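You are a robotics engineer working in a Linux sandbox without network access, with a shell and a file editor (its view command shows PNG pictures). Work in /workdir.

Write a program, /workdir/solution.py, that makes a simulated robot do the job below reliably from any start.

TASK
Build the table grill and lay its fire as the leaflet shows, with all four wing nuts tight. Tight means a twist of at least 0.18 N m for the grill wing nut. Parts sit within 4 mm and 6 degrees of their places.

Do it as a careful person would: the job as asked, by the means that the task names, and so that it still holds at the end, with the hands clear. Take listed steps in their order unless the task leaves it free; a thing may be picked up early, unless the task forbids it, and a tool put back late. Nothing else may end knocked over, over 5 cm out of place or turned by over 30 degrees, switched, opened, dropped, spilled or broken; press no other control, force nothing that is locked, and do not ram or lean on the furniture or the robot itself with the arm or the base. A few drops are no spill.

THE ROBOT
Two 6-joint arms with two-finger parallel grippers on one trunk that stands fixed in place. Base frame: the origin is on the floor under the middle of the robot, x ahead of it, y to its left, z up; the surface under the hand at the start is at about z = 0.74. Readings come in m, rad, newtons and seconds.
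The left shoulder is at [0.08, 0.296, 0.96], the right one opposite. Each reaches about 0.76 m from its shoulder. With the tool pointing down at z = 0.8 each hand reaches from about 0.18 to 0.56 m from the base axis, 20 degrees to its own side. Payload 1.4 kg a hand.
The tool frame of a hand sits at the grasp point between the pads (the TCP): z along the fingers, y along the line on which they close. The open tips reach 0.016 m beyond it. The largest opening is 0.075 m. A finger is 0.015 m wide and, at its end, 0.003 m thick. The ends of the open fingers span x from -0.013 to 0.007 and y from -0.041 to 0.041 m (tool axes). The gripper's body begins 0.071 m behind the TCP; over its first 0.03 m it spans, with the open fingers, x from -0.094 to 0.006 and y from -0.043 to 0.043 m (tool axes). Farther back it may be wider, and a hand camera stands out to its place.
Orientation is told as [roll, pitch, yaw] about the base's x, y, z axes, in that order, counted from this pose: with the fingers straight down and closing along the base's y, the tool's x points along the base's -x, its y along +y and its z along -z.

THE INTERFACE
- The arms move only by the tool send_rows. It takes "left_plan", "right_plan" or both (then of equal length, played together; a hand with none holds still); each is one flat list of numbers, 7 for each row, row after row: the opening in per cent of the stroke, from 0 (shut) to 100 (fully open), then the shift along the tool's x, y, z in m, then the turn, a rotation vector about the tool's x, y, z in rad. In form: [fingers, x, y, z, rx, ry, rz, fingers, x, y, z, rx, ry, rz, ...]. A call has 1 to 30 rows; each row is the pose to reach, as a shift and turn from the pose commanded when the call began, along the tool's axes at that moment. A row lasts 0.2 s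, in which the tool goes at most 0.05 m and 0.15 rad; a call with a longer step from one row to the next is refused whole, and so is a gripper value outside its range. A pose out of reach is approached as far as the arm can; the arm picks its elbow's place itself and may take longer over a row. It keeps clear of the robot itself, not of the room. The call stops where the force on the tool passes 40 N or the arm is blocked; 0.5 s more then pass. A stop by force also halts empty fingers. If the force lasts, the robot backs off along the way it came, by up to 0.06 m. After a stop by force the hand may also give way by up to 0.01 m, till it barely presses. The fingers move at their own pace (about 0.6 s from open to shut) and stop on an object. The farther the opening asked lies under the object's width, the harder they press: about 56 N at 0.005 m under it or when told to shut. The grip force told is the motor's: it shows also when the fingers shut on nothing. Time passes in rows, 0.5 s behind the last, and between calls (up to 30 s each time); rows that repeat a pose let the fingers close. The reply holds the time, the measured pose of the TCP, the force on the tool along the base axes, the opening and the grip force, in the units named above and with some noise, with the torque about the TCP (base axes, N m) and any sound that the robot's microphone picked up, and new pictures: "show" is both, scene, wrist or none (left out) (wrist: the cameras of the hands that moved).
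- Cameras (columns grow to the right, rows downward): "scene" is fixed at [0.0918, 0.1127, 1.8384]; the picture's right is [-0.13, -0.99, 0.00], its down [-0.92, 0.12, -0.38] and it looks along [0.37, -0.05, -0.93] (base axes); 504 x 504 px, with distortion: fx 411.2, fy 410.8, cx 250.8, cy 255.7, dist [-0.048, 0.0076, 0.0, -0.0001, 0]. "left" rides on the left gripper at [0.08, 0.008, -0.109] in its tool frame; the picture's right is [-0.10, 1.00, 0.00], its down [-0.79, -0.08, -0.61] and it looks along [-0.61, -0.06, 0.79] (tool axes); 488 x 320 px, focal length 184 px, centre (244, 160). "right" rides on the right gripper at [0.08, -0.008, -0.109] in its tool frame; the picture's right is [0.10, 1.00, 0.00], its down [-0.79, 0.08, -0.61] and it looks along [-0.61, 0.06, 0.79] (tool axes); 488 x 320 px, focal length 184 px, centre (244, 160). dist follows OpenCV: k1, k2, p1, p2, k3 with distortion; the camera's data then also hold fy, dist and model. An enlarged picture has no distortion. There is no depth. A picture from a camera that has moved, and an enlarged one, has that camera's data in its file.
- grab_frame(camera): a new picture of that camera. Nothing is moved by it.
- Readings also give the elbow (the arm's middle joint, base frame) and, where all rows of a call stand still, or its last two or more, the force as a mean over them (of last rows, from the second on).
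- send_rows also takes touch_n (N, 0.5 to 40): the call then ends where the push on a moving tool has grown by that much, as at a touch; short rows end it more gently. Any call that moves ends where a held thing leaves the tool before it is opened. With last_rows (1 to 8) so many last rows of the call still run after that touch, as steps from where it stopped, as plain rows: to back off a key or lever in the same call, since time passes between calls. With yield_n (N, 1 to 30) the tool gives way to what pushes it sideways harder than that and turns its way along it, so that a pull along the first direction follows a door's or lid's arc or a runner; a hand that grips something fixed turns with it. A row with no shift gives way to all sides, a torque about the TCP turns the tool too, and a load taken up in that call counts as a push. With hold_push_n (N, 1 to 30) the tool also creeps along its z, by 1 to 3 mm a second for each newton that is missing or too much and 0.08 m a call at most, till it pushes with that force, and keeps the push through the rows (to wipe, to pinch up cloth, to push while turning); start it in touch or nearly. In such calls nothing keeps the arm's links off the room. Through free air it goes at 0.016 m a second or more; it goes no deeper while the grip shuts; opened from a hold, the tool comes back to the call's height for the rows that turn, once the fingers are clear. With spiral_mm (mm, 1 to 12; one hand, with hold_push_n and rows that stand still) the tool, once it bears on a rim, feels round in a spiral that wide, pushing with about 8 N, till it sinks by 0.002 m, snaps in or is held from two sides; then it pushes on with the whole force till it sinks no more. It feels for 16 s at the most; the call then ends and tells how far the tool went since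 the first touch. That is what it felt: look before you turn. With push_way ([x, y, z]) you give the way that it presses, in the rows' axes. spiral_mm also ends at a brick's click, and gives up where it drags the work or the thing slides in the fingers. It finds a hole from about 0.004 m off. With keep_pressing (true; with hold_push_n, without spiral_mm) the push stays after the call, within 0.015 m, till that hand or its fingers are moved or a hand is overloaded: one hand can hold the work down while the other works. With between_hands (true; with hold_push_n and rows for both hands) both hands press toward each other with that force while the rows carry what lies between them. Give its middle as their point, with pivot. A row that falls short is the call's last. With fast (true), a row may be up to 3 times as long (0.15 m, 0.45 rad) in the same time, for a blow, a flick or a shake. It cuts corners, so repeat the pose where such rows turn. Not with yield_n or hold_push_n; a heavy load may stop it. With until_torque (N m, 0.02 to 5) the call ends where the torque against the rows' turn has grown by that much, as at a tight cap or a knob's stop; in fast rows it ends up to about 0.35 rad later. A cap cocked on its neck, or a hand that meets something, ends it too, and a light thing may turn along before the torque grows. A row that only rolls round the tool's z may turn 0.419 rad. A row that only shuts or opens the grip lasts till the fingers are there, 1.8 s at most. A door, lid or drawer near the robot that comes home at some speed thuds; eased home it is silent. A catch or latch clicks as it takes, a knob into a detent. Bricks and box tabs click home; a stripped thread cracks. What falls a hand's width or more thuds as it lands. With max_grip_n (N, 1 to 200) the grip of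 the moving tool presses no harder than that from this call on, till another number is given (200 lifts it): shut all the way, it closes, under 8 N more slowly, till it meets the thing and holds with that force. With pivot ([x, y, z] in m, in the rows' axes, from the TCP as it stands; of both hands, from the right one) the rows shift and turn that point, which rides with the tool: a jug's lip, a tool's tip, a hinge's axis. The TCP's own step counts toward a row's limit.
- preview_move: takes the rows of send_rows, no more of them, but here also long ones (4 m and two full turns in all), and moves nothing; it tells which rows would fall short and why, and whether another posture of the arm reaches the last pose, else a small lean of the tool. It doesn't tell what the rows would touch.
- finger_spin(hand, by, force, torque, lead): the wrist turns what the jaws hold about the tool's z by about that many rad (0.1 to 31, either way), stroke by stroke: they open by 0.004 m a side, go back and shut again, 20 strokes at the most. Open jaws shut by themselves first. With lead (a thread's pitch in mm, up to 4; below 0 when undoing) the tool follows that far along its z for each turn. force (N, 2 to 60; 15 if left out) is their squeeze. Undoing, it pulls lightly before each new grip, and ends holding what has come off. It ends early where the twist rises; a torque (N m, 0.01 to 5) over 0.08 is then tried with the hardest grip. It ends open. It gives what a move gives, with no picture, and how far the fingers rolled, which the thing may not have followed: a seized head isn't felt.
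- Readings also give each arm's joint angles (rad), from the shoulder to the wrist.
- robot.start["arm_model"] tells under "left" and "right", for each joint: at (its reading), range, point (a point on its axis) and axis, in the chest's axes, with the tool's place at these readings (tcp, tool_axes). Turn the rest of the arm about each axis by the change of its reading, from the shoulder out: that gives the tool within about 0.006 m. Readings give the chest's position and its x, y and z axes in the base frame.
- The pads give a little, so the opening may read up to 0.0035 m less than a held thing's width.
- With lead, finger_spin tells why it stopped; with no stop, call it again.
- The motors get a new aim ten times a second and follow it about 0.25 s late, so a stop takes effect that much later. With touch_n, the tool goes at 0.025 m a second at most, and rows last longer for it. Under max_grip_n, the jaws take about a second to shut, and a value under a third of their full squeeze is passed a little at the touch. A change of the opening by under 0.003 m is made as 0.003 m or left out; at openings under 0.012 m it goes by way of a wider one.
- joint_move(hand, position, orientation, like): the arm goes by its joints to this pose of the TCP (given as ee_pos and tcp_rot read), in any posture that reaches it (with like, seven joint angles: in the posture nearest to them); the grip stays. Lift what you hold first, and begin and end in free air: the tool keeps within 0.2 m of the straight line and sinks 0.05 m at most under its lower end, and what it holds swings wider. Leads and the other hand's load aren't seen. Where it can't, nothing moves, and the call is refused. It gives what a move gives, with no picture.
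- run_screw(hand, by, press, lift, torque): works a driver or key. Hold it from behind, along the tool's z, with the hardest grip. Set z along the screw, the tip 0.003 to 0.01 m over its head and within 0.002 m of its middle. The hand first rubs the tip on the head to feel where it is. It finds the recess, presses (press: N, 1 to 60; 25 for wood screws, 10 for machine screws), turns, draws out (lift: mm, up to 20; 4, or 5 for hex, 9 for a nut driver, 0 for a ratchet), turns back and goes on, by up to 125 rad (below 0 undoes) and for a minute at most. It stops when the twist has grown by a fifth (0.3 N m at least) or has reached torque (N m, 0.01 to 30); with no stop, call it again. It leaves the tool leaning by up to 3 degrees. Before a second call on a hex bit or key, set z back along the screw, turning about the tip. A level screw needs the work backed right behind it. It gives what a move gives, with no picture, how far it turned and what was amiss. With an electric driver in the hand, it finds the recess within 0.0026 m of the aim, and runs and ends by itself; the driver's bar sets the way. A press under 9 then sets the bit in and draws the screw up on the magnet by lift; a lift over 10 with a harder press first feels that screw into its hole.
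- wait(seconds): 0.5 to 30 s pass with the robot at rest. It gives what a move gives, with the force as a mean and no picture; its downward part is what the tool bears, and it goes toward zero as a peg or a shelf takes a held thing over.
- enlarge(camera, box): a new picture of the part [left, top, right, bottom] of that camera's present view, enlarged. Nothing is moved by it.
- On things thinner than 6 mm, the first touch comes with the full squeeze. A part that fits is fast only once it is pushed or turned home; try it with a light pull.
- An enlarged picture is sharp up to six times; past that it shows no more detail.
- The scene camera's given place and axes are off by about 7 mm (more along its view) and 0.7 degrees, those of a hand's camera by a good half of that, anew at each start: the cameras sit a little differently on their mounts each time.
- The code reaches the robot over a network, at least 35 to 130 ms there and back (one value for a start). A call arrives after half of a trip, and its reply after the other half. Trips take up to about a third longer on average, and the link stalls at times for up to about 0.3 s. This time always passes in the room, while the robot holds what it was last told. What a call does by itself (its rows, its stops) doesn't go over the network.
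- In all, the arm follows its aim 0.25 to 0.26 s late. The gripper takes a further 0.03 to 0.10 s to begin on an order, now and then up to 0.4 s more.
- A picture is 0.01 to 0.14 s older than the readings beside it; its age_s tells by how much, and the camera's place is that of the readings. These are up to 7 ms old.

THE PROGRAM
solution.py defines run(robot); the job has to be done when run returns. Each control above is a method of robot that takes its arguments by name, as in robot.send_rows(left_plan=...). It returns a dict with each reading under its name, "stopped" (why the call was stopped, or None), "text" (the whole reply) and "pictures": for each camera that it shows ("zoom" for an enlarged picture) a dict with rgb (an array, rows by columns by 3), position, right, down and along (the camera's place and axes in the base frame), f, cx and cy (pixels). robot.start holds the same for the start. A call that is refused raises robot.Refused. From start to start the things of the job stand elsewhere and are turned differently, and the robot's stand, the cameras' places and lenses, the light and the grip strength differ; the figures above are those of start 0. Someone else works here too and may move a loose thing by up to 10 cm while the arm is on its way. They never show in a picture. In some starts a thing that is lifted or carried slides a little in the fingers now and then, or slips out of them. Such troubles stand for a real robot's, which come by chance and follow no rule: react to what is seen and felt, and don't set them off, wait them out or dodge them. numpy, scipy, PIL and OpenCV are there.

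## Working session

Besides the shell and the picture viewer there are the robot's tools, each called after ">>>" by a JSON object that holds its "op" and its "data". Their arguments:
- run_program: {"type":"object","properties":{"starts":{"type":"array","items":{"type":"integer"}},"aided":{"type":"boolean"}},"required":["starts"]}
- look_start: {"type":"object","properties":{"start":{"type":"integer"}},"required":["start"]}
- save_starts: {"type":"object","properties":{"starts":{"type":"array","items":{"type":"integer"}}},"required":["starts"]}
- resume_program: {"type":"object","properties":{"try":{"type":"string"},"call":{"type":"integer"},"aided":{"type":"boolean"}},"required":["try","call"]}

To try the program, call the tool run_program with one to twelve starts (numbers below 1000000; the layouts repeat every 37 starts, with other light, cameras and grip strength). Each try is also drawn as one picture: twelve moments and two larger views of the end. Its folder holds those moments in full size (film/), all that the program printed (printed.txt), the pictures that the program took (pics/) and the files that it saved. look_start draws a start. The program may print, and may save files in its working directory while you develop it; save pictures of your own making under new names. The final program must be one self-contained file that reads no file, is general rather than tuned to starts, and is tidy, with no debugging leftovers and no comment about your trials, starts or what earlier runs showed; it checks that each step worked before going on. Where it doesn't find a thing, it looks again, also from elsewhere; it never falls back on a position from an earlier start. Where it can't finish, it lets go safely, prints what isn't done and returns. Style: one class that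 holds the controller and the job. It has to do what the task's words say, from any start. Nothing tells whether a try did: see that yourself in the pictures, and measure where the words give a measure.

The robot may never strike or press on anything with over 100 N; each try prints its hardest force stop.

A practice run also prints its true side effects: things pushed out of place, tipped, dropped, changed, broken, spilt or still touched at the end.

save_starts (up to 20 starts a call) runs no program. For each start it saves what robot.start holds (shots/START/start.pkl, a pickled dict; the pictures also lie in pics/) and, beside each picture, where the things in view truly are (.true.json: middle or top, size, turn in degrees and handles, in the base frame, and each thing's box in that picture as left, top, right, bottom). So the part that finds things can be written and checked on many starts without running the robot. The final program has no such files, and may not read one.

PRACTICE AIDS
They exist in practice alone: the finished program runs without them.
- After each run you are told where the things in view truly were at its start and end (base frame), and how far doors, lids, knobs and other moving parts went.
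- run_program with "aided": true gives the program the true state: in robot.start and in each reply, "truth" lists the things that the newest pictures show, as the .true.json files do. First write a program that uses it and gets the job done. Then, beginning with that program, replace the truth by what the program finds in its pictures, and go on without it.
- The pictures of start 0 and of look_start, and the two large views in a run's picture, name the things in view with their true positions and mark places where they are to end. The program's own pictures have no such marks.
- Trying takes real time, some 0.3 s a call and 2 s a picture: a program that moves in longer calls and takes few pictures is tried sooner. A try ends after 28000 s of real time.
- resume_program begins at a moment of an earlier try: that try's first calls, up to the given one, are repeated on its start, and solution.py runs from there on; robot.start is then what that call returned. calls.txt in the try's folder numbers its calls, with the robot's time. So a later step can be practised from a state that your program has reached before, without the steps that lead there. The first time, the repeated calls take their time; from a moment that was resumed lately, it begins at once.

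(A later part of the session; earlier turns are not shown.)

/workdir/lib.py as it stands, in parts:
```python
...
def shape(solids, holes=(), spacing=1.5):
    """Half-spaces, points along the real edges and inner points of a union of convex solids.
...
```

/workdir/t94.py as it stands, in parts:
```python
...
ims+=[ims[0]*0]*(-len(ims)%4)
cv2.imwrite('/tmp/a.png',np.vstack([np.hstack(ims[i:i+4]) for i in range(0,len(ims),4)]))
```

>>> {"op": "run_program", "data": {"starts": [148,149,150,151,152,153,154,155,156,157,158,159]}}

```text
start 148: the program ran to its end; ended at 1954 s after 2029 calls; force stops 0; side effects: none; picture: runs/074_start148/film.png
truly, at the start (base frame, m): grill foot plate middle [0.464, 0.054, 0.752], turned 90.0 degrees; ash pan middle [0.373, 0.306, 0.748], turned -151.0 degrees; grill leg middle [0.585, 0.231, 0.789], turned -90.0 degrees; grill leg middle [0.585, 0.187, 0.789], turned -90.0 degrees; grill leg middle [0.585, 0.143, 0.789], turned -90.0 degrees; grill leg middle [0.585, 0.099, 0.789], turned -90.0 degrees; fire bowl middle [0.59, 0.388, 0.762], turned 98.0 degrees; grill handle middle [0.304, -0.079, 0.747], turned 16.0 degrees; grill handle middle [0.262, 0.161, 0.747], turned 0.0 degrees; charcoal grate middle [0.587, -0.216, 0.747], turned -79.0 degrees; charcoal log middle [0.278, -0.306, 0.754], turned -96.0 degrees; charcoal log middle [0.357, -0.362, 0.754], turned 96.0 degrees; charcoal log middle [0.436, -0.35, 0.754], turned 157.0 degrees; wood-wool firelighter middle [0.292, -0.183, 0.755], turned 140.0 degrees; wood-wool firelighter middle [0.3, -0.243, 0.755], turned -170.0 degrees; cooking rack middle [0.423, -0.176, 0.759], turned -103.0 degrees
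truly, at the end (base frame, m): grill foot plate middle [0.464, 0.054, 0.752], turned 90.0 degrees; ash pan middle [0.464, 0.054, 0.754], turned 90.0 degrees; grill leg middle [0.519, -0.046, 0.791], turned 179.0 degrees; grill leg middle [0.409, -0.046, 0.791], turned -92.0 degrees; grill leg middle [0.519, 0.154, 0.791], turned -92.0 degrees; grill leg middle [0.408, 0.154, 0.791], turned -2.0 degrees; fire bowl middle [0.463, 0.055, 0.788], turned -90.0 degrees; grill handle middle [0.463, -0.046, 0.818], turned -90.0 degrees; grill handle middle [0.463, 0.154, 0.818], turned 91.0 degrees; charcoal grate middle [0.463, 0.053, 0.776], turned -90.0 degrees; charcoal log middle [0.461, 0.054, 0.788], turned -90.0 degrees; charcoal log middle [0.462, 0.106, 0.788], turned 89.0 degrees; charcoal log middle [0.464, 0.0, 0.788], turned 90.0 degrees; wood-wool firelighter middle [0.462, 0.027, 0.789], turned 117.0 degrees; wood-wool firelighter middle [0.464, 0.079, 0.789], turned -133.0 degrees; cooking rack middle [0.462, 0.053, 0.825], turned -90.0 degrees
The grill is built and its fire is laid.

start 149: the program ran to its end; ended at 1835 s after 1840 calls; force stops 0; side effects: none; picture: runs/074_start149/film.png
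truly, at the start (base frame, m): grill foot plate middle [0.4, 0.121, 0.752], turned -93.0 degrees; ash pan middle [0.297, 0.546, 0.748], turned -108.0 degrees; grill leg middle [0.535, 0.281, 0.789], turned -90.0 degrees; grill leg middle [0.535, 0.237, 0.789], turned -90.0 degrees; grill leg middle [0.535, 0.193, 0.789], turned -90.0 degrees; grill leg middle [0.535, 0.149, 0.789], turned -90.0 degrees; fire bowl middle [0.529, 0.493, 0.762], turned 64.0 degrees; grill handle middle [0.273, 0.197, 0.747], turned -15.0 degrees; grill handle middle [0.237, 0.009, 0.747], turned -13.0 degrees; charcoal grate middle [0.524, -0.173, 0.747], turned 168.0 degrees; charcoal log middle [0.21, -0.299, 0.754], turned 27.0 degrees; charcoal log middle [0.293, -0.278, 0.754], turned 97.0 degrees; charcoal log middle [0.61, -0.303, 0.754], turned -61.0 degrees; wood-wool firelighter middle [0.267, -0.126, 0.755], turned -56.0 degrees; wood-wool firelighter middle [0.291, -0.003, 0.755], turned -77.0 degrees; cooking rack middle [0.356, -0.12, 0.759], turned -98.0 degrees
truly, at the end (base frame, m): grill foot plate middle [0.4, 0.121, 0.752], turned -93.0 degrees; ash pan middle [0.399, 0.122, 0.754], turned 87.0 degrees; grill leg middle [0.449, 0.019, 0.791], turned -95.0 degrees; grill leg middle [0.35, 0.224, 0.791], turned -5.0 degrees; grill leg middle [0.459, 0.218, 0.791], turned -3.0 degrees; grill leg middle [0.339, 0.024, 0.791], turned 85.0 degrees; fire bowl middle [0.399, 0.121, 0.788], turned -93.0 degrees; grill handle middle [0.405, 0.221, 0.818], turned 87.0 degrees; grill handle middle [0.394, 0.022, 0.818], turned -94.0 degrees; charcoal grate middle [0.401, 0.122, 0.776], turned 87.0 degrees; charcoal log middle [0.403, 0.176, 0.788], turned -95.0 degrees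; charcoal log middle [0.396, 0.069, 0.788], turned -93.0 degrees; charcoal log middle [0.4, 0.122, 0.788], turned 87.0 degrees; wood-wool firelighter middle [0.4, 0.097, 0.789], turned 26.0 degrees; wood-wool firelighter middle [0.401, 0.147, 0.789], turned -14.0 degrees; cooking rack middle [0.4, 0.121, 0.825], turned -93.0 degrees
Trouble: the log does not sit in its place
Trouble: the log is caught over its place
Trouble: the rack is not where it was
The grill is built and its fire is laid.

start 150: the program ran to its end; ended at 2121 s after 2098 calls; force stops 0; side effects: none; picture: runs/074_start150/film.png
truly, at the start (base frame, m): grill foot plate middle [0.476, 0.143, 0.752], turned -89.0 degrees; ash pan middle [0.392, 0.428, 0.748], turned 93.0 degrees; grill leg middle [0.585, 0.281, 0.789], turned -90.0 degrees; grill leg middle [0.585, 0.237, 0.789], turned -90.0 degrees; grill leg middle [0.585, 0.193, 0.789], turned -90.0 degrees; grill leg middle [0.585, 0.149, 0.789], turned -90.0 degrees; fire bowl middle [0.587, 0.44, 0.762], turned 9.0 degrees; grill handle middle [0.326, 0.22, 0.747], turned 2.0 degrees; grill handle middle [0.303, -0.04, 0.747], turned -1.0 degrees; charcoal grate middle [0.618, -0.157, 0.747], turned 180.0 degrees; charcoal log middle [0.34, -0.338, 0.754], turned -3.0 degrees; charcoal log middle [0.533, -0.373, 0.754], turned 56.0 degrees; charcoal log middle [0.542, -0.066, 0.754], turned 4.0 degrees; wood-wool firelighter middle [0.263, -0.113, 0.755], turned -107.0 degrees; wood-wool firelighter middle [0.429, -0.296, 0.755], turned -71.0 degrees; cooking rack middle [0.415, -0.163, 0.759], turned 119.0 degrees
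truly, at the end (base frame, m): grill foot plate middle [0.476, 0.143, 0.752], turned -89.0 degrees; ash pan middle [0.476, 0.143, 0.754], turned 91.0 degrees; grill leg middle [0.423, 0.041, 0.791], turned -91.0 degrees; grill leg middle [0.534, 0.043, 0.791], turned -90.0 degrees; grill leg middle [0.529, 0.244, 0.791], turned -91.0 degrees; grill leg middle [0.419, 0.242, 0.791], turned 89.0 degrees; fire bowl middle [0.476, 0.143, 0.788], turned -88.0 degrees; grill handle middle [0.478, 0.043, 0.818], turned 91.0 degrees; grill handle middle [0.474, 0.242, 0.818], turned 91.0 degrees; charcoal grate middle [0.476, 0.144, 0.776], turned 92.0 degrees; charcoal log middle [0.474, 0.197, 0.788], turned 91.0 degrees; charcoal log middle [0.476, 0.09, 0.788], turned 91.0 degrees; charcoal log middle [0.474, 0.144, 0.788], turned 92.0 degrees; wood-wool firelighter middle [0.478, 0.117, 0.789], turned -98.0 degrees; wood-wool firelighter middle [0.474, 0.171, 0.789], turned -28.0 degrees; cooking rack middle [0.476, 0.145, 0.825], turned -88.0 degrees
Trouble: the lighter is not where it was
The grill is built and its fire is laid.

start 151: the program ran to its end; ended at 1573 s after 1549 calls; force stops 0; side effects: none; picture: runs/074_start151/film.png
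truly, at the start (base frame, m): grill foot plate middle [0.364, 0.094, 0.752], turned -93.0 degrees; ash pan middle [0.343, 0.347, 0.748], turned -96.0 degrees; grill leg middle [0.535, 0.181, 0.789], turned -90.0 degrees; grill leg middle [0.535, 0.137, 0.789], turned -90.0 degrees; grill leg middle [0.535, 0.093, 0.789], turned -90.0 degrees; grill leg middle [0.535, 0.049, 0.789], turned -90.0 degrees; fire bowl middle [0.553, 0.405, 0.762], turned -38.0 degrees; grill handle middle [0.227, 0.08, 0.747], turned 8.0 degrees; grill handle middle [0.228, -0.177, 0.747], turned -13.0 degrees; charcoal grate middle [0.372, -0.442, 0.747], turned 172.0 degrees; charcoal log middle [0.483, -0.161, 0.754], turned -85.0 degrees; charcoal log middle [0.241, -0.353, 0.754], turned 155.0 degrees; charcoal log middle [0.512, -0.412, 0.754], turned -158.0 degrees; wood-wool firelighter middle [0.588, -0.313, 0.755], turned 151.0 degrees; wood-wool firelighter middle [0.249, -0.061, 0.755], turned 86.0 degrees; cooking rack middle [0.362, -0.151, 0.759], turned 104.0 degrees
truly, at the end (base frame, m): grill foot plate middle [0.364, 0.094, 0.752], turned -93.0 degrees; ash pan middle [0.365, 0.094, 0.754], turned 87.0 degrees; grill leg middle [0.314, 0.197, 0.791], turned -95.0 degrees; grill leg middle [0.424, 0.191, 0.791], turned -5.0 degrees; grill leg middle [0.305, -0.003, 0.791], turned -95.0 degrees; grill leg middle [0.414, -0.008, 0.791], turned -95.0 degrees; fire bowl middle [0.364, 0.094, 0.788], turned -93.0 degrees; grill handle middle [0.369, 0.194, 0.818], turned 87.0 degrees; grill handle middle [0.359, -0.006, 0.818], turned -93.0 degrees; charcoal grate middle [0.364, 0.094, 0.776], turned -93.0 degrees; charcoal log middle [0.366, 0.149, 0.788], turned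 -93.0 degrees; charcoal log middle [0.36, 0.042, 0.788], turned -92.0 degrees; charcoal log middle [0.363, 0.095, 0.788], turned -92.0 degrees; wood-wool firelighter middle [0.361, 0.07, 0.789], turned -110.0 degrees; wood-wool firelighter middle [0.365, 0.12, 0.789], turned 76.0 degrees; cooking rack middle [0.363, 0.093, 0.825], turned 87.0 degrees
Trouble: the nut is not where it was
Trouble: the log does not sit in its place
The grill is built and its fire is laid.

start 152: the program ran to its end; ended at 1680 s after 1653 calls; force stops 0; side effects: none; picture: runs/074_start152/film.png
truly, at the start (base frame, m): grill foot plate middle [0.411, 0.11, 0.752], turned -90.0 degrees; ash pan middle [0.364, 0.473, 0.748], turned -92.0 degrees; grill leg middle [0.535, 0.281, 0.789], turned -90.0 degrees; grill leg middle [0.535, 0.237, 0.789], turned -90.0 degrees; grill leg middle [0.535, 0.193, 0.789], turned -90.0 degrees; grill leg middle [0.535, 0.149, 0.789], turned -90.0 degrees; fire bowl middle [0.557, 0.487, 0.762], turned -156.0 degrees; grill handle middle [0.266, 0.238, 0.747], turned -178.0 degrees; grill handle middle [0.215, 0.004, 0.747], turned -4.0 degrees; charcoal grate middle [0.511, -0.129, 0.747], turned 81.0 degrees; charcoal log middle [0.235, -0.247, 0.754], turned 25.0 degrees; charcoal log middle [0.576, -0.29, 0.754], turned 58.0 degrees; charcoal log middle [0.392, -0.257, 0.754], turned 30.0 degrees; wood-wool firelighter middle [0.264, -0.054, 0.755], turned 154.0 degrees; wood-wool firelighter middle [0.285, -0.326, 0.755], turned 31.0 degrees; cooking rack middle [0.367, -0.111, 0.759], turned -92.0 degrees
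truly, at the end (base frame, m): grill foot plate middle [0.411, 0.11, 0.752], turned -90.0 degrees; ash pan middle [0.412, 0.111, 0.754], turned 90.0 degrees; grill leg middle [0.466, 0.01, 0.791], turned 178.0 degrees; grill leg middle [0.356, 0.01, 0.791], turned 179.0 degrees; grill leg middle [0.466, 0.21, 0.791], turned 178.0 degrees; grill leg middle [0.356, 0.21, 0.791], turned 178.0 degrees; fire bowl middle [0.411, 0.109, 0.788], turned -90.0 degrees; grill handle middle [0.41, 0.009, 0.818], turned -90.0 degrees; grill handle middle [0.411, 0.209, 0.818], turned 90.0 degrees; charcoal grate middle [0.41, 0.109, 0.776], turned -90.0 degrees; charcoal log middle [0.411, 0.161, 0.788], turned 90.0 degrees; charcoal log middle [0.41, 0.11, 0.788], turned 90.0 degrees; charcoal log middle [0.411, 0.057, 0.788], turned 90.0 degrees; wood-wool firelighter middle [0.41, 0.084, 0.789], turned 177.0 degrees; wood-wool firelighter middle [0.411, 0.136, 0.789], turned -81.0 degrees; cooking rack middle [0.411, 0.111, 0.825], turned -90.0 degrees
Trouble: the log is not where it was
The grill is built and its fire is laid.

start 153: the program ran to its end; ended at 2232 s after 1782 calls; force stops 0; side effects: none; picture: runs/074_start153/film.png
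truly, at the start (base frame, m): grill foot plate middle [0.331, 0.032, 0.752], turned 91.0 degrees; ash pan middle [0.26, 0.323, 0.748], turned -91.0 degrees; grill leg middle [0.485, 0.181, 0.789], turned -90.0 degrees; grill leg middle [0.485, 0.137, 0.789], turned -90.0 degrees; grill leg middle [0.485, 0.093, 0.789], turned -90.0 degrees; grill leg middle [0.485, 0.049, 0.789], turned -90.0 degrees; fire bowl middle [0.491, 0.354, 0.762], turned 107.0 degrees; grill handle middle [0.184, 0.093, 0.747], turned 9.0 degrees; grill handle middle [0.194, -0.103, 0.747], turned -18.0 degrees; charcoal grate middle [0.604, -0.309, 0.747], turned -162.0 degrees; charcoal log middle [0.228, -0.289, 0.754], turned -149.0 degrees; charcoal log middle [0.514, -0.181, 0.754], turned -23.0 degrees; charcoal log middle [0.277, -0.427, 0.754], turned -144.0 degrees; wood-wool firelighter middle [0.342, -0.458, 0.755], turned -150.0 degrees; wood-wool firelighter middle [0.448, -0.152, 0.755], turned 179.0 degrees; cooking rack middle [0.363, -0.248, 0.759], turned -82.0 degrees
truly, at the end (base frame, m): grill foot plate middle [0.331, 0.032, 0.752], turned 91.0 degrees; ash pan middle [0.331, 0.033, 0.754], turned 91.0 degrees; grill leg middle [0.388, -0.067, 0.791], turned -1.0 degrees; grill leg middle [0.278, -0.069, 0.791], turned 179.0 degrees; grill leg middle [0.384, 0.133, 0.791], turned -91.0 degrees; grill leg middle [0.274, 0.131, 0.791], turned -1.0 degrees; fire bowl middle [0.331, 0.031, 0.788], turned -89.0 degrees; grill handle middle [0.333, -0.068, 0.818], turned 91.0 degrees; grill handle middle [0.33, 0.132, 0.818], turned -89.0 degrees; charcoal grate middle [0.332, 0.03, 0.776], turned 91.0 degrees; charcoal log middle [0.331, -0.022, 0.788], turned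 -89.0 degrees; charcoal log middle [0.33, 0.032, 0.788], turned 91.0 degrees; charcoal log middle [0.33, 0.084, 0.788], turned -89.0 degrees; wood-wool firelighter middle [0.331, 0.058, 0.789], turned -7.0 degrees; wood-wool firelighter middle [0.333, 0.007, 0.789], turned -68.0 degrees; cooking rack middle [0.331, 0.03, 0.825], turned -89.0 degrees
Trouble: the nut does not follow the fingers
Trouble: the log slipped out of the fingers
The grill is built and its fire is laid.

start 154: the program ran to its end; ended at 2304 s after 2232 calls; force stops 0; side effects: none; picture: runs/074_start154/film.png
truly, at the start (base frame, m): grill foot plate middle [0.509, 0.073, 0.752], turned -89.0 degrees; ash pan middle [0.483, 0.395, 0.748], turned -172.0 degrees; grill leg middle [0.635, 0.231, 0.789], turned -90.0 degrees; grill leg middle [0.635, 0.187, 0.789], turned -90.0 degrees; grill leg middle [0.635, 0.143, 0.789], turned -90.0 degrees; grill leg middle [0.635, 0.099, 0.789], turned -90.0 degrees; fire bowl middle [0.714, 0.438, 0.762], turned 20.0 degrees; grill handle middle [0.413, 0.226, 0.747], turned -89.0 degrees; grill handle middle [0.374, 0.04, 0.747], turned 0.0 degrees; charcoal grate middle [0.596, -0.209, 0.747], turned 86.0 degrees; charcoal log middle [0.362, -0.347, 0.754], turned -94.0 degrees; charcoal log middle [0.669, -0.333, 0.754], turned 112.0 degrees; charcoal log middle [0.339, -0.252, 0.754], turned -31.0 degrees; wood-wool firelighter middle [0.521, -0.364, 0.755], turned -179.0 degrees; wood-wool firelighter middle [0.327, -0.015, 0.755], turned 34.0 degrees; cooking rack middle [0.458, -0.202, 0.759], turned -97.0 degrees
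truly, at the end (base frame, m): grill foot plate middle [0.509, 0.073, 0.752], turned -89.0 degrees; ash pan middle [0.51, 0.074, 0.754], turned 90.0 degrees; grill leg middle [0.563, 0.173, 0.791], turned -1.0 degrees; grill leg middle [0.565, -0.026, 0.791], turned 179.0 degrees; grill leg middle [0.453, 0.172, 0.791], turned 88.0 degrees; grill leg middle [0.455, -0.028, 0.791], turned -91.0 degrees; fire bowl middle [0.508, 0.072, 0.788], turned -89.0 degrees; grill handle middle [0.51, -0.027, 0.818], turned -90.0 degrees; grill handle middle [0.507, 0.173, 0.818], turned 91.0 degrees; charcoal grate middle [0.507, 0.073, 0.776], turned 91.0 degrees; charcoal log middle [0.509, 0.02, 0.788], turned -90.0 degrees; charcoal log middle [0.507, 0.127, 0.788], turned -90.0 degrees; charcoal log middle [0.508, 0.073, 0.788], turned -90.0 degrees; wood-wool firelighter middle [0.508, 0.099, 0.789], turned 67.0 degrees; wood-wool firelighter middle [0.508, 0.048, 0.789], turned -150.0 degrees; cooking rack middle [0.507, 0.071, 0.825], turned -89.0 degrees
Trouble: the bowl is not where it was
Trouble: the fingers missed the bowl
Trouble: the right hand does not get into place
Trouble: the log slipped out of the fingers
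The grill is built and its fire is laid.

start 155: the program ran to its end; ended at 2016 s after 2141 calls; force stops 0; side effects: none; picture: runs/074_start155/film.png
truly, at the start (base frame, m): grill foot plate middle [0.443, -0.034, 0.752], turned 110.0 degrees; ash pan middle [0.334, 0.33, 0.748], turned -90.0 degrees; grill leg middle [0.585, 0.131, 0.789], turned -90.0 degrees; grill leg middle [0.585, 0.087, 0.789], turned -90.0 degrees; grill leg middle [0.585, 0.043, 0.789], turned -90.0 degrees; grill leg middle [0.585, -0.001, 0.789], turned -90.0 degrees; fire bowl middle [0.604, 0.38, 0.762], turned -125.0 degrees; grill handle middle [0.275, 0.048, 0.747], turned -6.0 degrees; grill handle middle [0.287, -0.147, 0.747], turned 173.0 degrees; charcoal grate middle [0.693, -0.326, 0.747], turned -180.0 degrees; charcoal log middle [0.35, -0.309, 0.754], turned -179.0 degrees; charcoal log middle [0.556, -0.443, 0.754], turned 23.0 degrees; charcoal log middle [0.331, -0.456, 0.754], turned 97.0 degrees; wood-wool firelighter middle [0.365, -0.51, 0.755], turned 72.0 degrees; wood-wool firelighter middle [0.531, -0.373, 0.755], turned 95.0 degrees; cooking rack middle [0.441, -0.269, 0.759], turned -86.0 degrees
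truly, at the end (base frame, m): grill foot plate middle [0.443, -0.034, 0.752], turned 110.0 degrees; ash pan middle [0.444, -0.034, 0.754], turned 110.0 degrees; grill leg middle [0.529, -0.109, 0.791], turned -162.0 degrees; grill leg middle [0.426, -0.147, 0.791], turned -162.0 degrees; grill leg middle [0.46, 0.079, 0.791], turned -162.0 degrees; grill leg middle [0.357, 0.041, 0.791], turned 108.0 degrees; fire bowl middle [0.442, -0.034, 0.788], turned -69.0 degrees; grill handle middle [0.477, -0.127, 0.818], turned -70.0 degrees; grill handle middle [0.407, 0.06, 0.818], turned -69.0 degrees; charcoal grate middle [0.441, -0.034, 0.776], turned 111.0 degrees; charcoal log middle [0.46, -0.083, 0.788], turned -69.0 degrees; charcoal log middle [0.424, 0.015, 0.788], turned -69.0 degrees; charcoal log middle [0.442, -0.034, 0.788], turned -69.0 degrees; wood-wool firelighter middle [0.45, -0.06, 0.789], turned 114.0 degrees; wood-wool firelighter middle [0.434, -0.01, 0.789], turned 16.0 degrees; cooking rack middle [0.444, -0.035, 0.825], turned 111.0 degrees
The grill is built and its fire is laid.

start 156: the program ran to its end; ended at 2258 s after 2024 calls; force stops 0; side effects: none; picture: runs/074_start156/film.png
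truly, at the start (base frame, m): grill foot plate middle [0.491, 0.065, 0.752], turned -98.0 degrees; ash pan middle [0.378, 0.516, 0.748], turned -111.0 degrees; grill leg middle [0.635, 0.181, 0.789], turned -90.0 degrees; grill leg middle [0.635, 0.137, 0.789], turned -90.0 degrees; grill leg middle [0.635, 0.093, 0.789], turned -90.0 degrees; grill leg middle [0.635, 0.049, 0.789], turned -90.0 degrees; fire bowl middle [0.547, 0.343, 0.762], turned -94.0 degrees; grill handle middle [0.326, -0.107, 0.747], turned 9.0 degrees; grill handle middle [0.464, -0.118, 0.747], turned 94.0 degrees; charcoal grate middle [0.657, -0.25, 0.747], turned -117.0 degrees; charcoal log middle [0.335, -0.415, 0.754], turned 76.0 degrees; charcoal log middle [0.578, -0.393, 0.754], turned -43.0 degrees; charcoal log middle [0.411, -0.411, 0.754], turned -172.0 degrees; wood-wool firelighter middle [0.321, -0.31, 0.755], turned 145.0 degrees; wood-wool firelighter middle [0.496, -0.368, 0.755], turned 125.0 degrees; cooking rack middle [0.418, -0.252, 0.759], turned 92.0 degrees
truly, at the end (base frame, m): grill foot plate middle [0.49, 0.065, 0.752], turned -97.0 degrees; ash pan middle [0.49, 0.065, 0.754], turned -97.0 degrees; grill leg middle [0.532, -0.041, 0.791], turned -98.0 degrees; grill leg middle [0.558, 0.157, 0.791], turned -8.0 degrees; grill leg middle [0.448, 0.171, 0.791], turned -8.0 degrees; grill leg middle [0.423, -0.027, 0.791], turned -100.0 degrees; fire bowl middle [0.49, 0.066, 0.788], turned -97.0 degrees; grill handle middle [0.503, 0.164, 0.818], turned 83.0 degrees; grill handle middle [0.477, -0.035, 0.818], turned 83.0 degrees; charcoal grate middle [0.49, 0.066, 0.776], turned 83.0 degrees; charcoal log middle [0.493, 0.065, 0.788], turned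 83.0 degrees; charcoal log middle [0.497, 0.118, 0.788], turned -97.0 degrees; charcoal log middle [0.487, 0.013, 0.788], turned 83.0 degrees; wood-wool firelighter middle [0.487, 0.04, 0.789], turned 161.0 degrees; wood-wool firelighter middle [0.492, 0.092, 0.789], turned 171.0 degrees; cooking rack middle [0.489, 0.065, 0.825], turned 83.0 degrees
The grill is built and its fire is laid.

start 157: the program ran to its end; ended at 1700 s after 1551 calls; force stops 0; side effects: none; picture: runs/074_start157/film.png
truly, at the start (base frame, m): grill foot plate middle [0.415, 0.14, 0.752], turned -99.0 degrees; ash pan middle [0.325, 0.5, 0.748], turned 96.0 degrees; grill leg middle [0.535, 0.281, 0.789], turned -90.0 degrees; grill leg middle [0.535, 0.237, 0.789], turned -90.0 degrees; grill leg middle [0.535, 0.193, 0.789], turned -90.0 degrees; grill leg middle [0.535, 0.149, 0.789], turned -90.0 degrees; fire bowl middle [0.507, 0.472, 0.762], turned -97.0 degrees; grill handle middle [0.257, 0.372, 0.747], turned -95.0 degrees; grill handle middle [0.215, 0.003, 0.747], turned -166.0 degrees; charcoal grate middle [0.581, -0.139, 0.747], turned 100.0 degrees; charcoal log middle [0.54, -0.261, 0.754], turned -90.0 degrees; charcoal log middle [0.289, -0.271, 0.754], turned -42.0 degrees; charcoal log middle [0.606, 0.039, 0.754], turned -64.0 degrees; wood-wool firelighter middle [0.233, 0.116, 0.755], turned 176.0 degrees; wood-wool firelighter middle [0.391, -0.266, 0.755], turned -103.0 degrees; cooking rack middle [0.358, -0.104, 0.759], turned -43.0 degrees
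truly, at the end (base frame, m): grill foot plate middle [0.415, 0.14, 0.752], turned -99.0 degrees; ash pan middle [0.416, 0.14, 0.754], turned -99.0 degrees; grill leg middle [0.376, 0.247, 0.791], turned -11.0 degrees; grill leg middle [0.485, 0.23, 0.791], turned 79.0 degrees; grill leg middle [0.345, 0.05, 0.791], turned 79.0 degrees; grill leg middle [0.453, 0.032, 0.791], turned 83.0 degrees; fire bowl middle [0.416, 0.139, 0.788], turned -99.0 degrees; grill handle middle [0.4, 0.04, 0.818], turned -99.0 degrees; grill handle middle [0.43, 0.238, 0.818], turned 81.0 degrees; charcoal grate middle [0.416, 0.139, 0.776], turned -99.0 degrees; charcoal log middle [0.406, 0.087, 0.788], turned -99.0 degrees; charcoal log middle [0.415, 0.14, 0.788], turned -99.0 degrees; charcoal log middle [0.424, 0.191, 0.788], turned -100.0 degrees; wood-wool firelighter middle [0.412, 0.113, 0.789], turned 6.0 degrees; wood-wool firelighter middle [0.419, 0.166, 0.789], turned 105.0 degrees; cooking rack middle [0.416, 0.14, 0.825], turned -99.0 degrees
Trouble: the right hand does not get into place
The grill is built and its fire is laid.

start 158: the program ran to its end; ended at 2269 s after 2107 calls; force stops 0; side effects: none; picture: runs/074_start158/film.png
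truly, at the start (base frame, m): grill foot plate middle [0.511, 0.014, 0.752], turned -89.0 degrees; ash pan middle [0.403, 0.351, 0.748], turned -97.0 degrees; grill leg middle [0.635, 0.181, 0.789], turned -90.0 degrees; grill leg middle [0.635, 0.137, 0.789], turned -90.0 degrees; grill leg middle [0.635, 0.093, 0.789], turned -90.0 degrees; grill leg middle [0.635, 0.049, 0.789], turned -90.0 degrees; fire bowl middle [0.659, 0.378, 0.762], turned 161.0 degrees; grill handle middle [0.378, 0.011, 0.747], turned -165.0 degrees; grill handle middle [0.307, -0.156, 0.747], turned -6.0 degrees; charcoal grate middle [0.662, -0.258, 0.747], turned -111.0 degrees; charcoal log middle [0.345, -0.488, 0.754], turned 77.0 degrees; charcoal log middle [0.538, -0.39, 0.754], turned -100.0 degrees; charcoal log middle [0.567, -0.473, 0.754], turned -146.0 degrees; wood-wool firelighter middle [0.352, -0.305, 0.755], turned -46.0 degrees; wood-wool firelighter middle [0.472, -0.45, 0.755], turned -62.0 degrees; cooking rack middle [0.488, -0.225, 0.759], turned -63.0 degrees
truly, at the end (base frame, m): grill foot plate middle [0.511, 0.014, 0.752], turned -89.0 degrees; ash pan middle [0.51, 0.015, 0.754], turned 91.0 degrees; grill leg middle [0.568, -0.085, 0.791], turned 92.0 degrees; grill leg middle [0.564, 0.115, 0.791], turned -90.0 degrees; grill leg middle [0.458, -0.087, 0.791], turned 179.0 degrees; grill leg middle [0.454, 0.113, 0.791], turned 180.0 degrees; fire bowl middle [0.511, 0.014, 0.788], turned -89.0 degrees; grill handle middle [0.509, 0.114, 0.818], turned -90.0 degrees; grill handle middle [0.514, -0.087, 0.818], turned -89.0 degrees; charcoal grate middle [0.511, 0.013, 0.776], turned -89.0 degrees; charcoal log middle [0.509, 0.065, 0.788],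 turned 92.0 degrees; charcoal log middle [0.514, -0.041, 0.788], turned -87.0 degrees; charcoal log middle [0.511, 0.011, 0.788], turned -89.0 degrees; wood-wool firelighter middle [0.511, 0.037, 0.789], turned -84.0 degrees; wood-wool firelighter middle [0.512, -0.014, 0.789], turned -37.0 degrees; cooking rack middle [0.509, 0.012, 0.825], turned -89.0 degrees
Trouble: the handle slipped out of the fingers
Trouble: the lighter does not sit in its place
The grill is built and its fire is laid.

start 159: the program ran to its end; ended at 1699 s after 1510 calls; force stops 0; side effects: none; picture: runs/074_start159/film.png
truly, at the start (base frame, m): grill foot plate middle [0.403, -0.028, 0.752], turned -88.0 degrees; ash pan middle [0.339, 0.346, 0.748], turned -89.0 degrees; grill leg middle [0.535, 0.131, 0.789], turned -90.0 degrees; grill leg middle [0.535, 0.087, 0.789], turned -90.0 degrees; grill leg middle [0.535, 0.043, 0.789], turned -90.0 degrees; grill leg middle [0.535, -0.001, 0.789], turned -90.0 degrees; fire bowl middle [0.511, 0.34, 0.762], turned 70.0 degrees; grill handle middle [0.273, -0.074, 0.747], turned -12.0 degrees; grill handle middle [0.25, -0.271, 0.747], turned 150.0 degrees; charcoal grate middle [0.477, -0.314, 0.747], turned -91.0 degrees; charcoal log middle [0.314, -0.46, 0.754], turned 123.0 degrees; charcoal log middle [0.43, -0.528, 0.754], turned 140.0 degrees; charcoal log middle [0.637, -0.457, 0.754], turned 18.0 degrees; wood-wool firelighter middle [0.264, 0.071, 0.755], turned 58.0 degrees; wood-wool firelighter middle [0.558, -0.289, 0.755], turned 170.0 degrees; cooking rack middle [0.365, -0.265, 0.759], turned -90.0 degrees
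truly, at the end (base frame, m): grill foot plate middle [0.403, -0.028, 0.752], turned -88.0 degrees; ash pan middle [0.404, -0.028, 0.754], turned -88.0 degrees; grill leg middle [0.352, -0.13, 0.791], turned -90.0 degrees; grill leg middle [0.454, 0.074, 0.791], turned 91.0 degrees; grill leg middle [0.344, 0.069, 0.791], turned 90.0 degrees; grill leg middle [0.462, -0.126, 0.791], turned -90.0 degrees; fire bowl middle [0.404, -0.027, 0.788], turned -87.0 degrees; grill handle middle [0.407, -0.129, 0.818], turned -88.0 degrees; grill handle middle [0.4, 0.072, 0.818], turned -87.0 degrees; charcoal grate middle [0.405, -0.028, 0.776], turned -87.0 degrees; charcoal log middle [0.404, 0.027, 0.788], turned -86.0 degrees; charcoal log middle [0.404, -0.027, 0.788], turned -87.0 degrees; charcoal log middle [0.406, -0.081, 0.788], turned 93.0 degrees; wood-wool firelighter middle [0.404, -0.002, 0.789], turned -81.0 degrees; wood-wool firelighter middle [0.406, -0.053, 0.789], turned 1.0 degrees; cooking rack middle [0.404, -0.028, 0.825], turned 93.0 degrees
The grill is built and its fire is laid.
```

```bash
cd /workdir; ls runs/074_start148 runs/074_start148/film; ls runs/074_start148/pics | tail -4; tail -3 runs/074_start148/calls.txt | cut -c1-250
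```

```text
runs/074_start148:
calls.txt
film
film.png
pics
printed.txt
solution.py

runs/074_start148/film:
00_0s.png
01_62s.png
02_117s.png
03_180s.png
04_282s.png
05_440s.png
06_708s.png
07_929s.png
08_1142s.png
09_1335s.png
10_1650s.png
11_1954s.png
988_zoom.json
988_zoom.png
994_zoom.json
994_zoom.png
2027 1947.8 s enlarge
2028 1947.8 s enlarge
2029 1953.7 s send_rows
```

View /workdir/runs/074_start158/film.png

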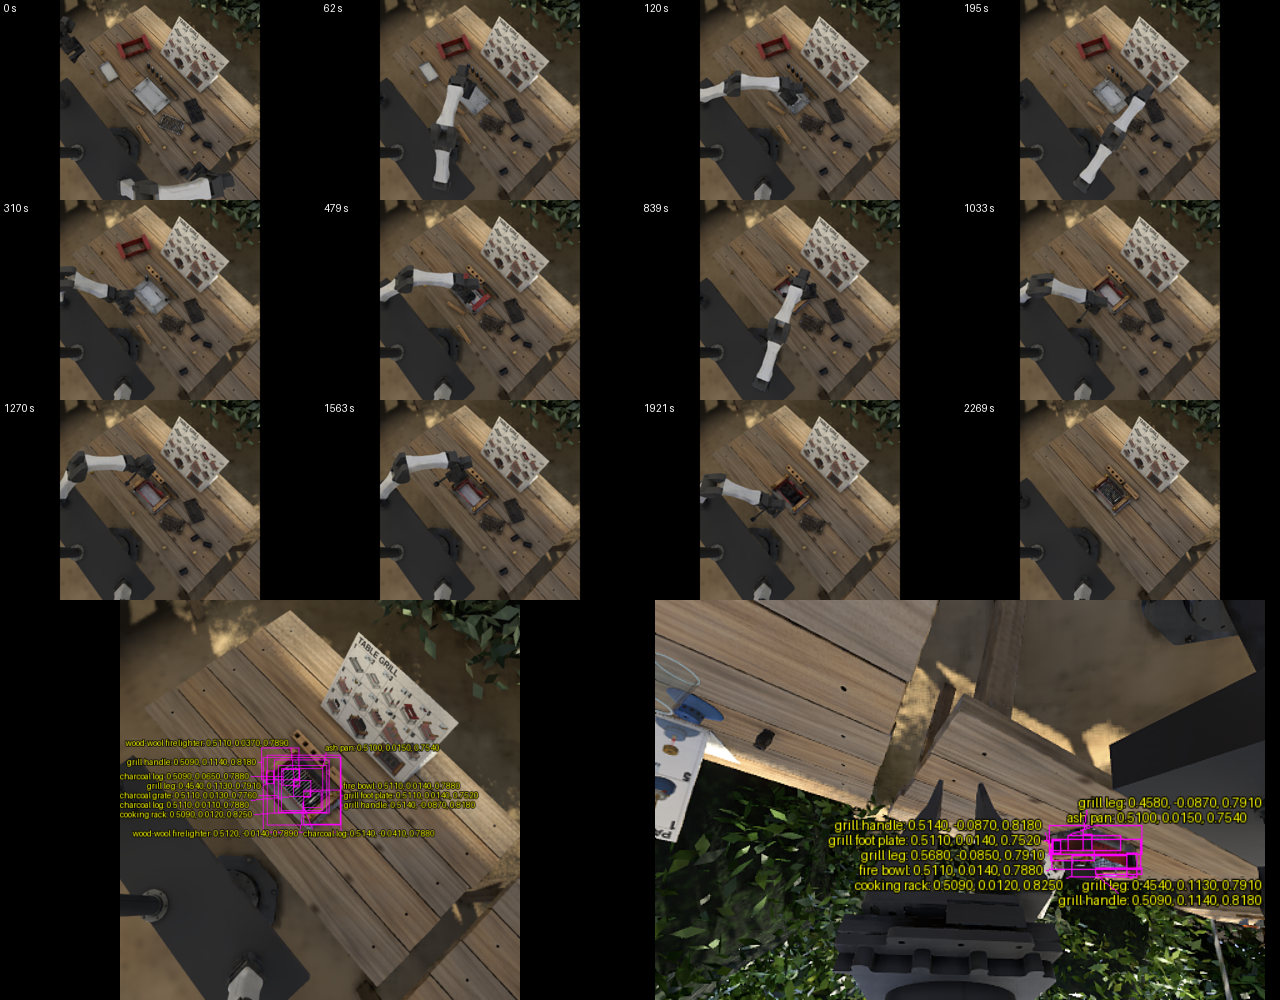

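```bash
cd /workdir && cat > endpics.py <<'E'
import sys,glob,os,cv2,numpy as np,json
run=sys.argv[1]; k=int(sys.argv[2]); sel=sys.argv[3:]
ims=[]
for r in sorted(glob.glob(f'runs/{run}_*')):
    if sel and r.split('start')[1] not in sel: continue
    fs=sorted(glob.glob(r+'/pics/*_zoom.png'),key=lambda f:int(os.path.basename(f).split('_')[0]))
    im=cv2.imread(fs[-k]); im=(255*(im/255.)**.65).astype(np.uint8)
    s=min(620/im.shape[1],460/im.shape[0]); im=cv2.resize(im,None,fx=s,fy=s,interpolation=cv2.INTER_AREA)
    c=np.zeros((460,620,3),np.uint8); c[:im.shape[0],:im.shape[1]]=im[:460,:620]
    cv2.putText(c,r[-3:]+' '+os.path.basename(fs[-k])[:4],(5,22),0,.7,(0,255,255),2); ims.append(c)
while len(ims)%3: ims.append(np.zeros_like(ims[0]))
cv2.imwrite('/tmp/a.png',np.vstack([np.hstack(ims[i:i+3]) for i in range(0,len(ims),3)]))
E
python3 endpics.py 074 1 148 149 150 151 152 153 && cp /tmp/a.png /tmp/a1.png && python3 endpics.py 074 1 154 155 156 157 158 159; ls runs/074_start148/pics | wc -l; grep -n "seats" src/2_parts.py | head -30
```

```text
1770
71:# Guided parts cannot end off their seats.
82:    "pan": kind(PAN, STEEL, seats=[(0, 0, 6)], lead=4.2,
85:    "leg": kind(LEG, IRON, PI / 2, seats=[(*corner, 6) for corner in CORNERS], lead=17.6, play=0.6, push=10,
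88:    "bowl": kind(BOWL, RED, 2 * PI, [(ring(4, corner), 45) for corner in CORNERS], seats=[(0, 0, 26)],
92:    "handle": kind(HANDLE, BEECH, PI, [(ring(3.8, (0, y)), 14) for y in (55, -55)], seats=[(100, 0, 71), (-100, 0, 71)],
96:    "nut": kind(NUT, BRASS, PI, [(ring(3.3), 10)], 1.0, seats=[(*corner, 85) for corner in CORNERS], lead=11, play=0.6,
100:    "grate": kind(GRATE, IRON, bars=block(75, 43, (-1, 5.1)), seats=[(0, 0, 29)], lead=42, play=0.9, push=6,
102:    "log": kind(LOG, IRON, faces=6, seen=0.43, seats=[(x, 0, 34) for x in (0, 52, -52)],
105:    "lighter": kind(LIGHTER, WOOL, PI / 12, spacing=1.0, seats=[(26, 0, 34), (-26, 0, 34)],
108:    "rack": kind(RACK, STEEL, seats=[(0, 0, 66.2)], lead=5,
111:    "shield": kind(SHIELD, IRON, seats=[(0, 52, 51)], lead=20, play=0.6, toll=25,
```

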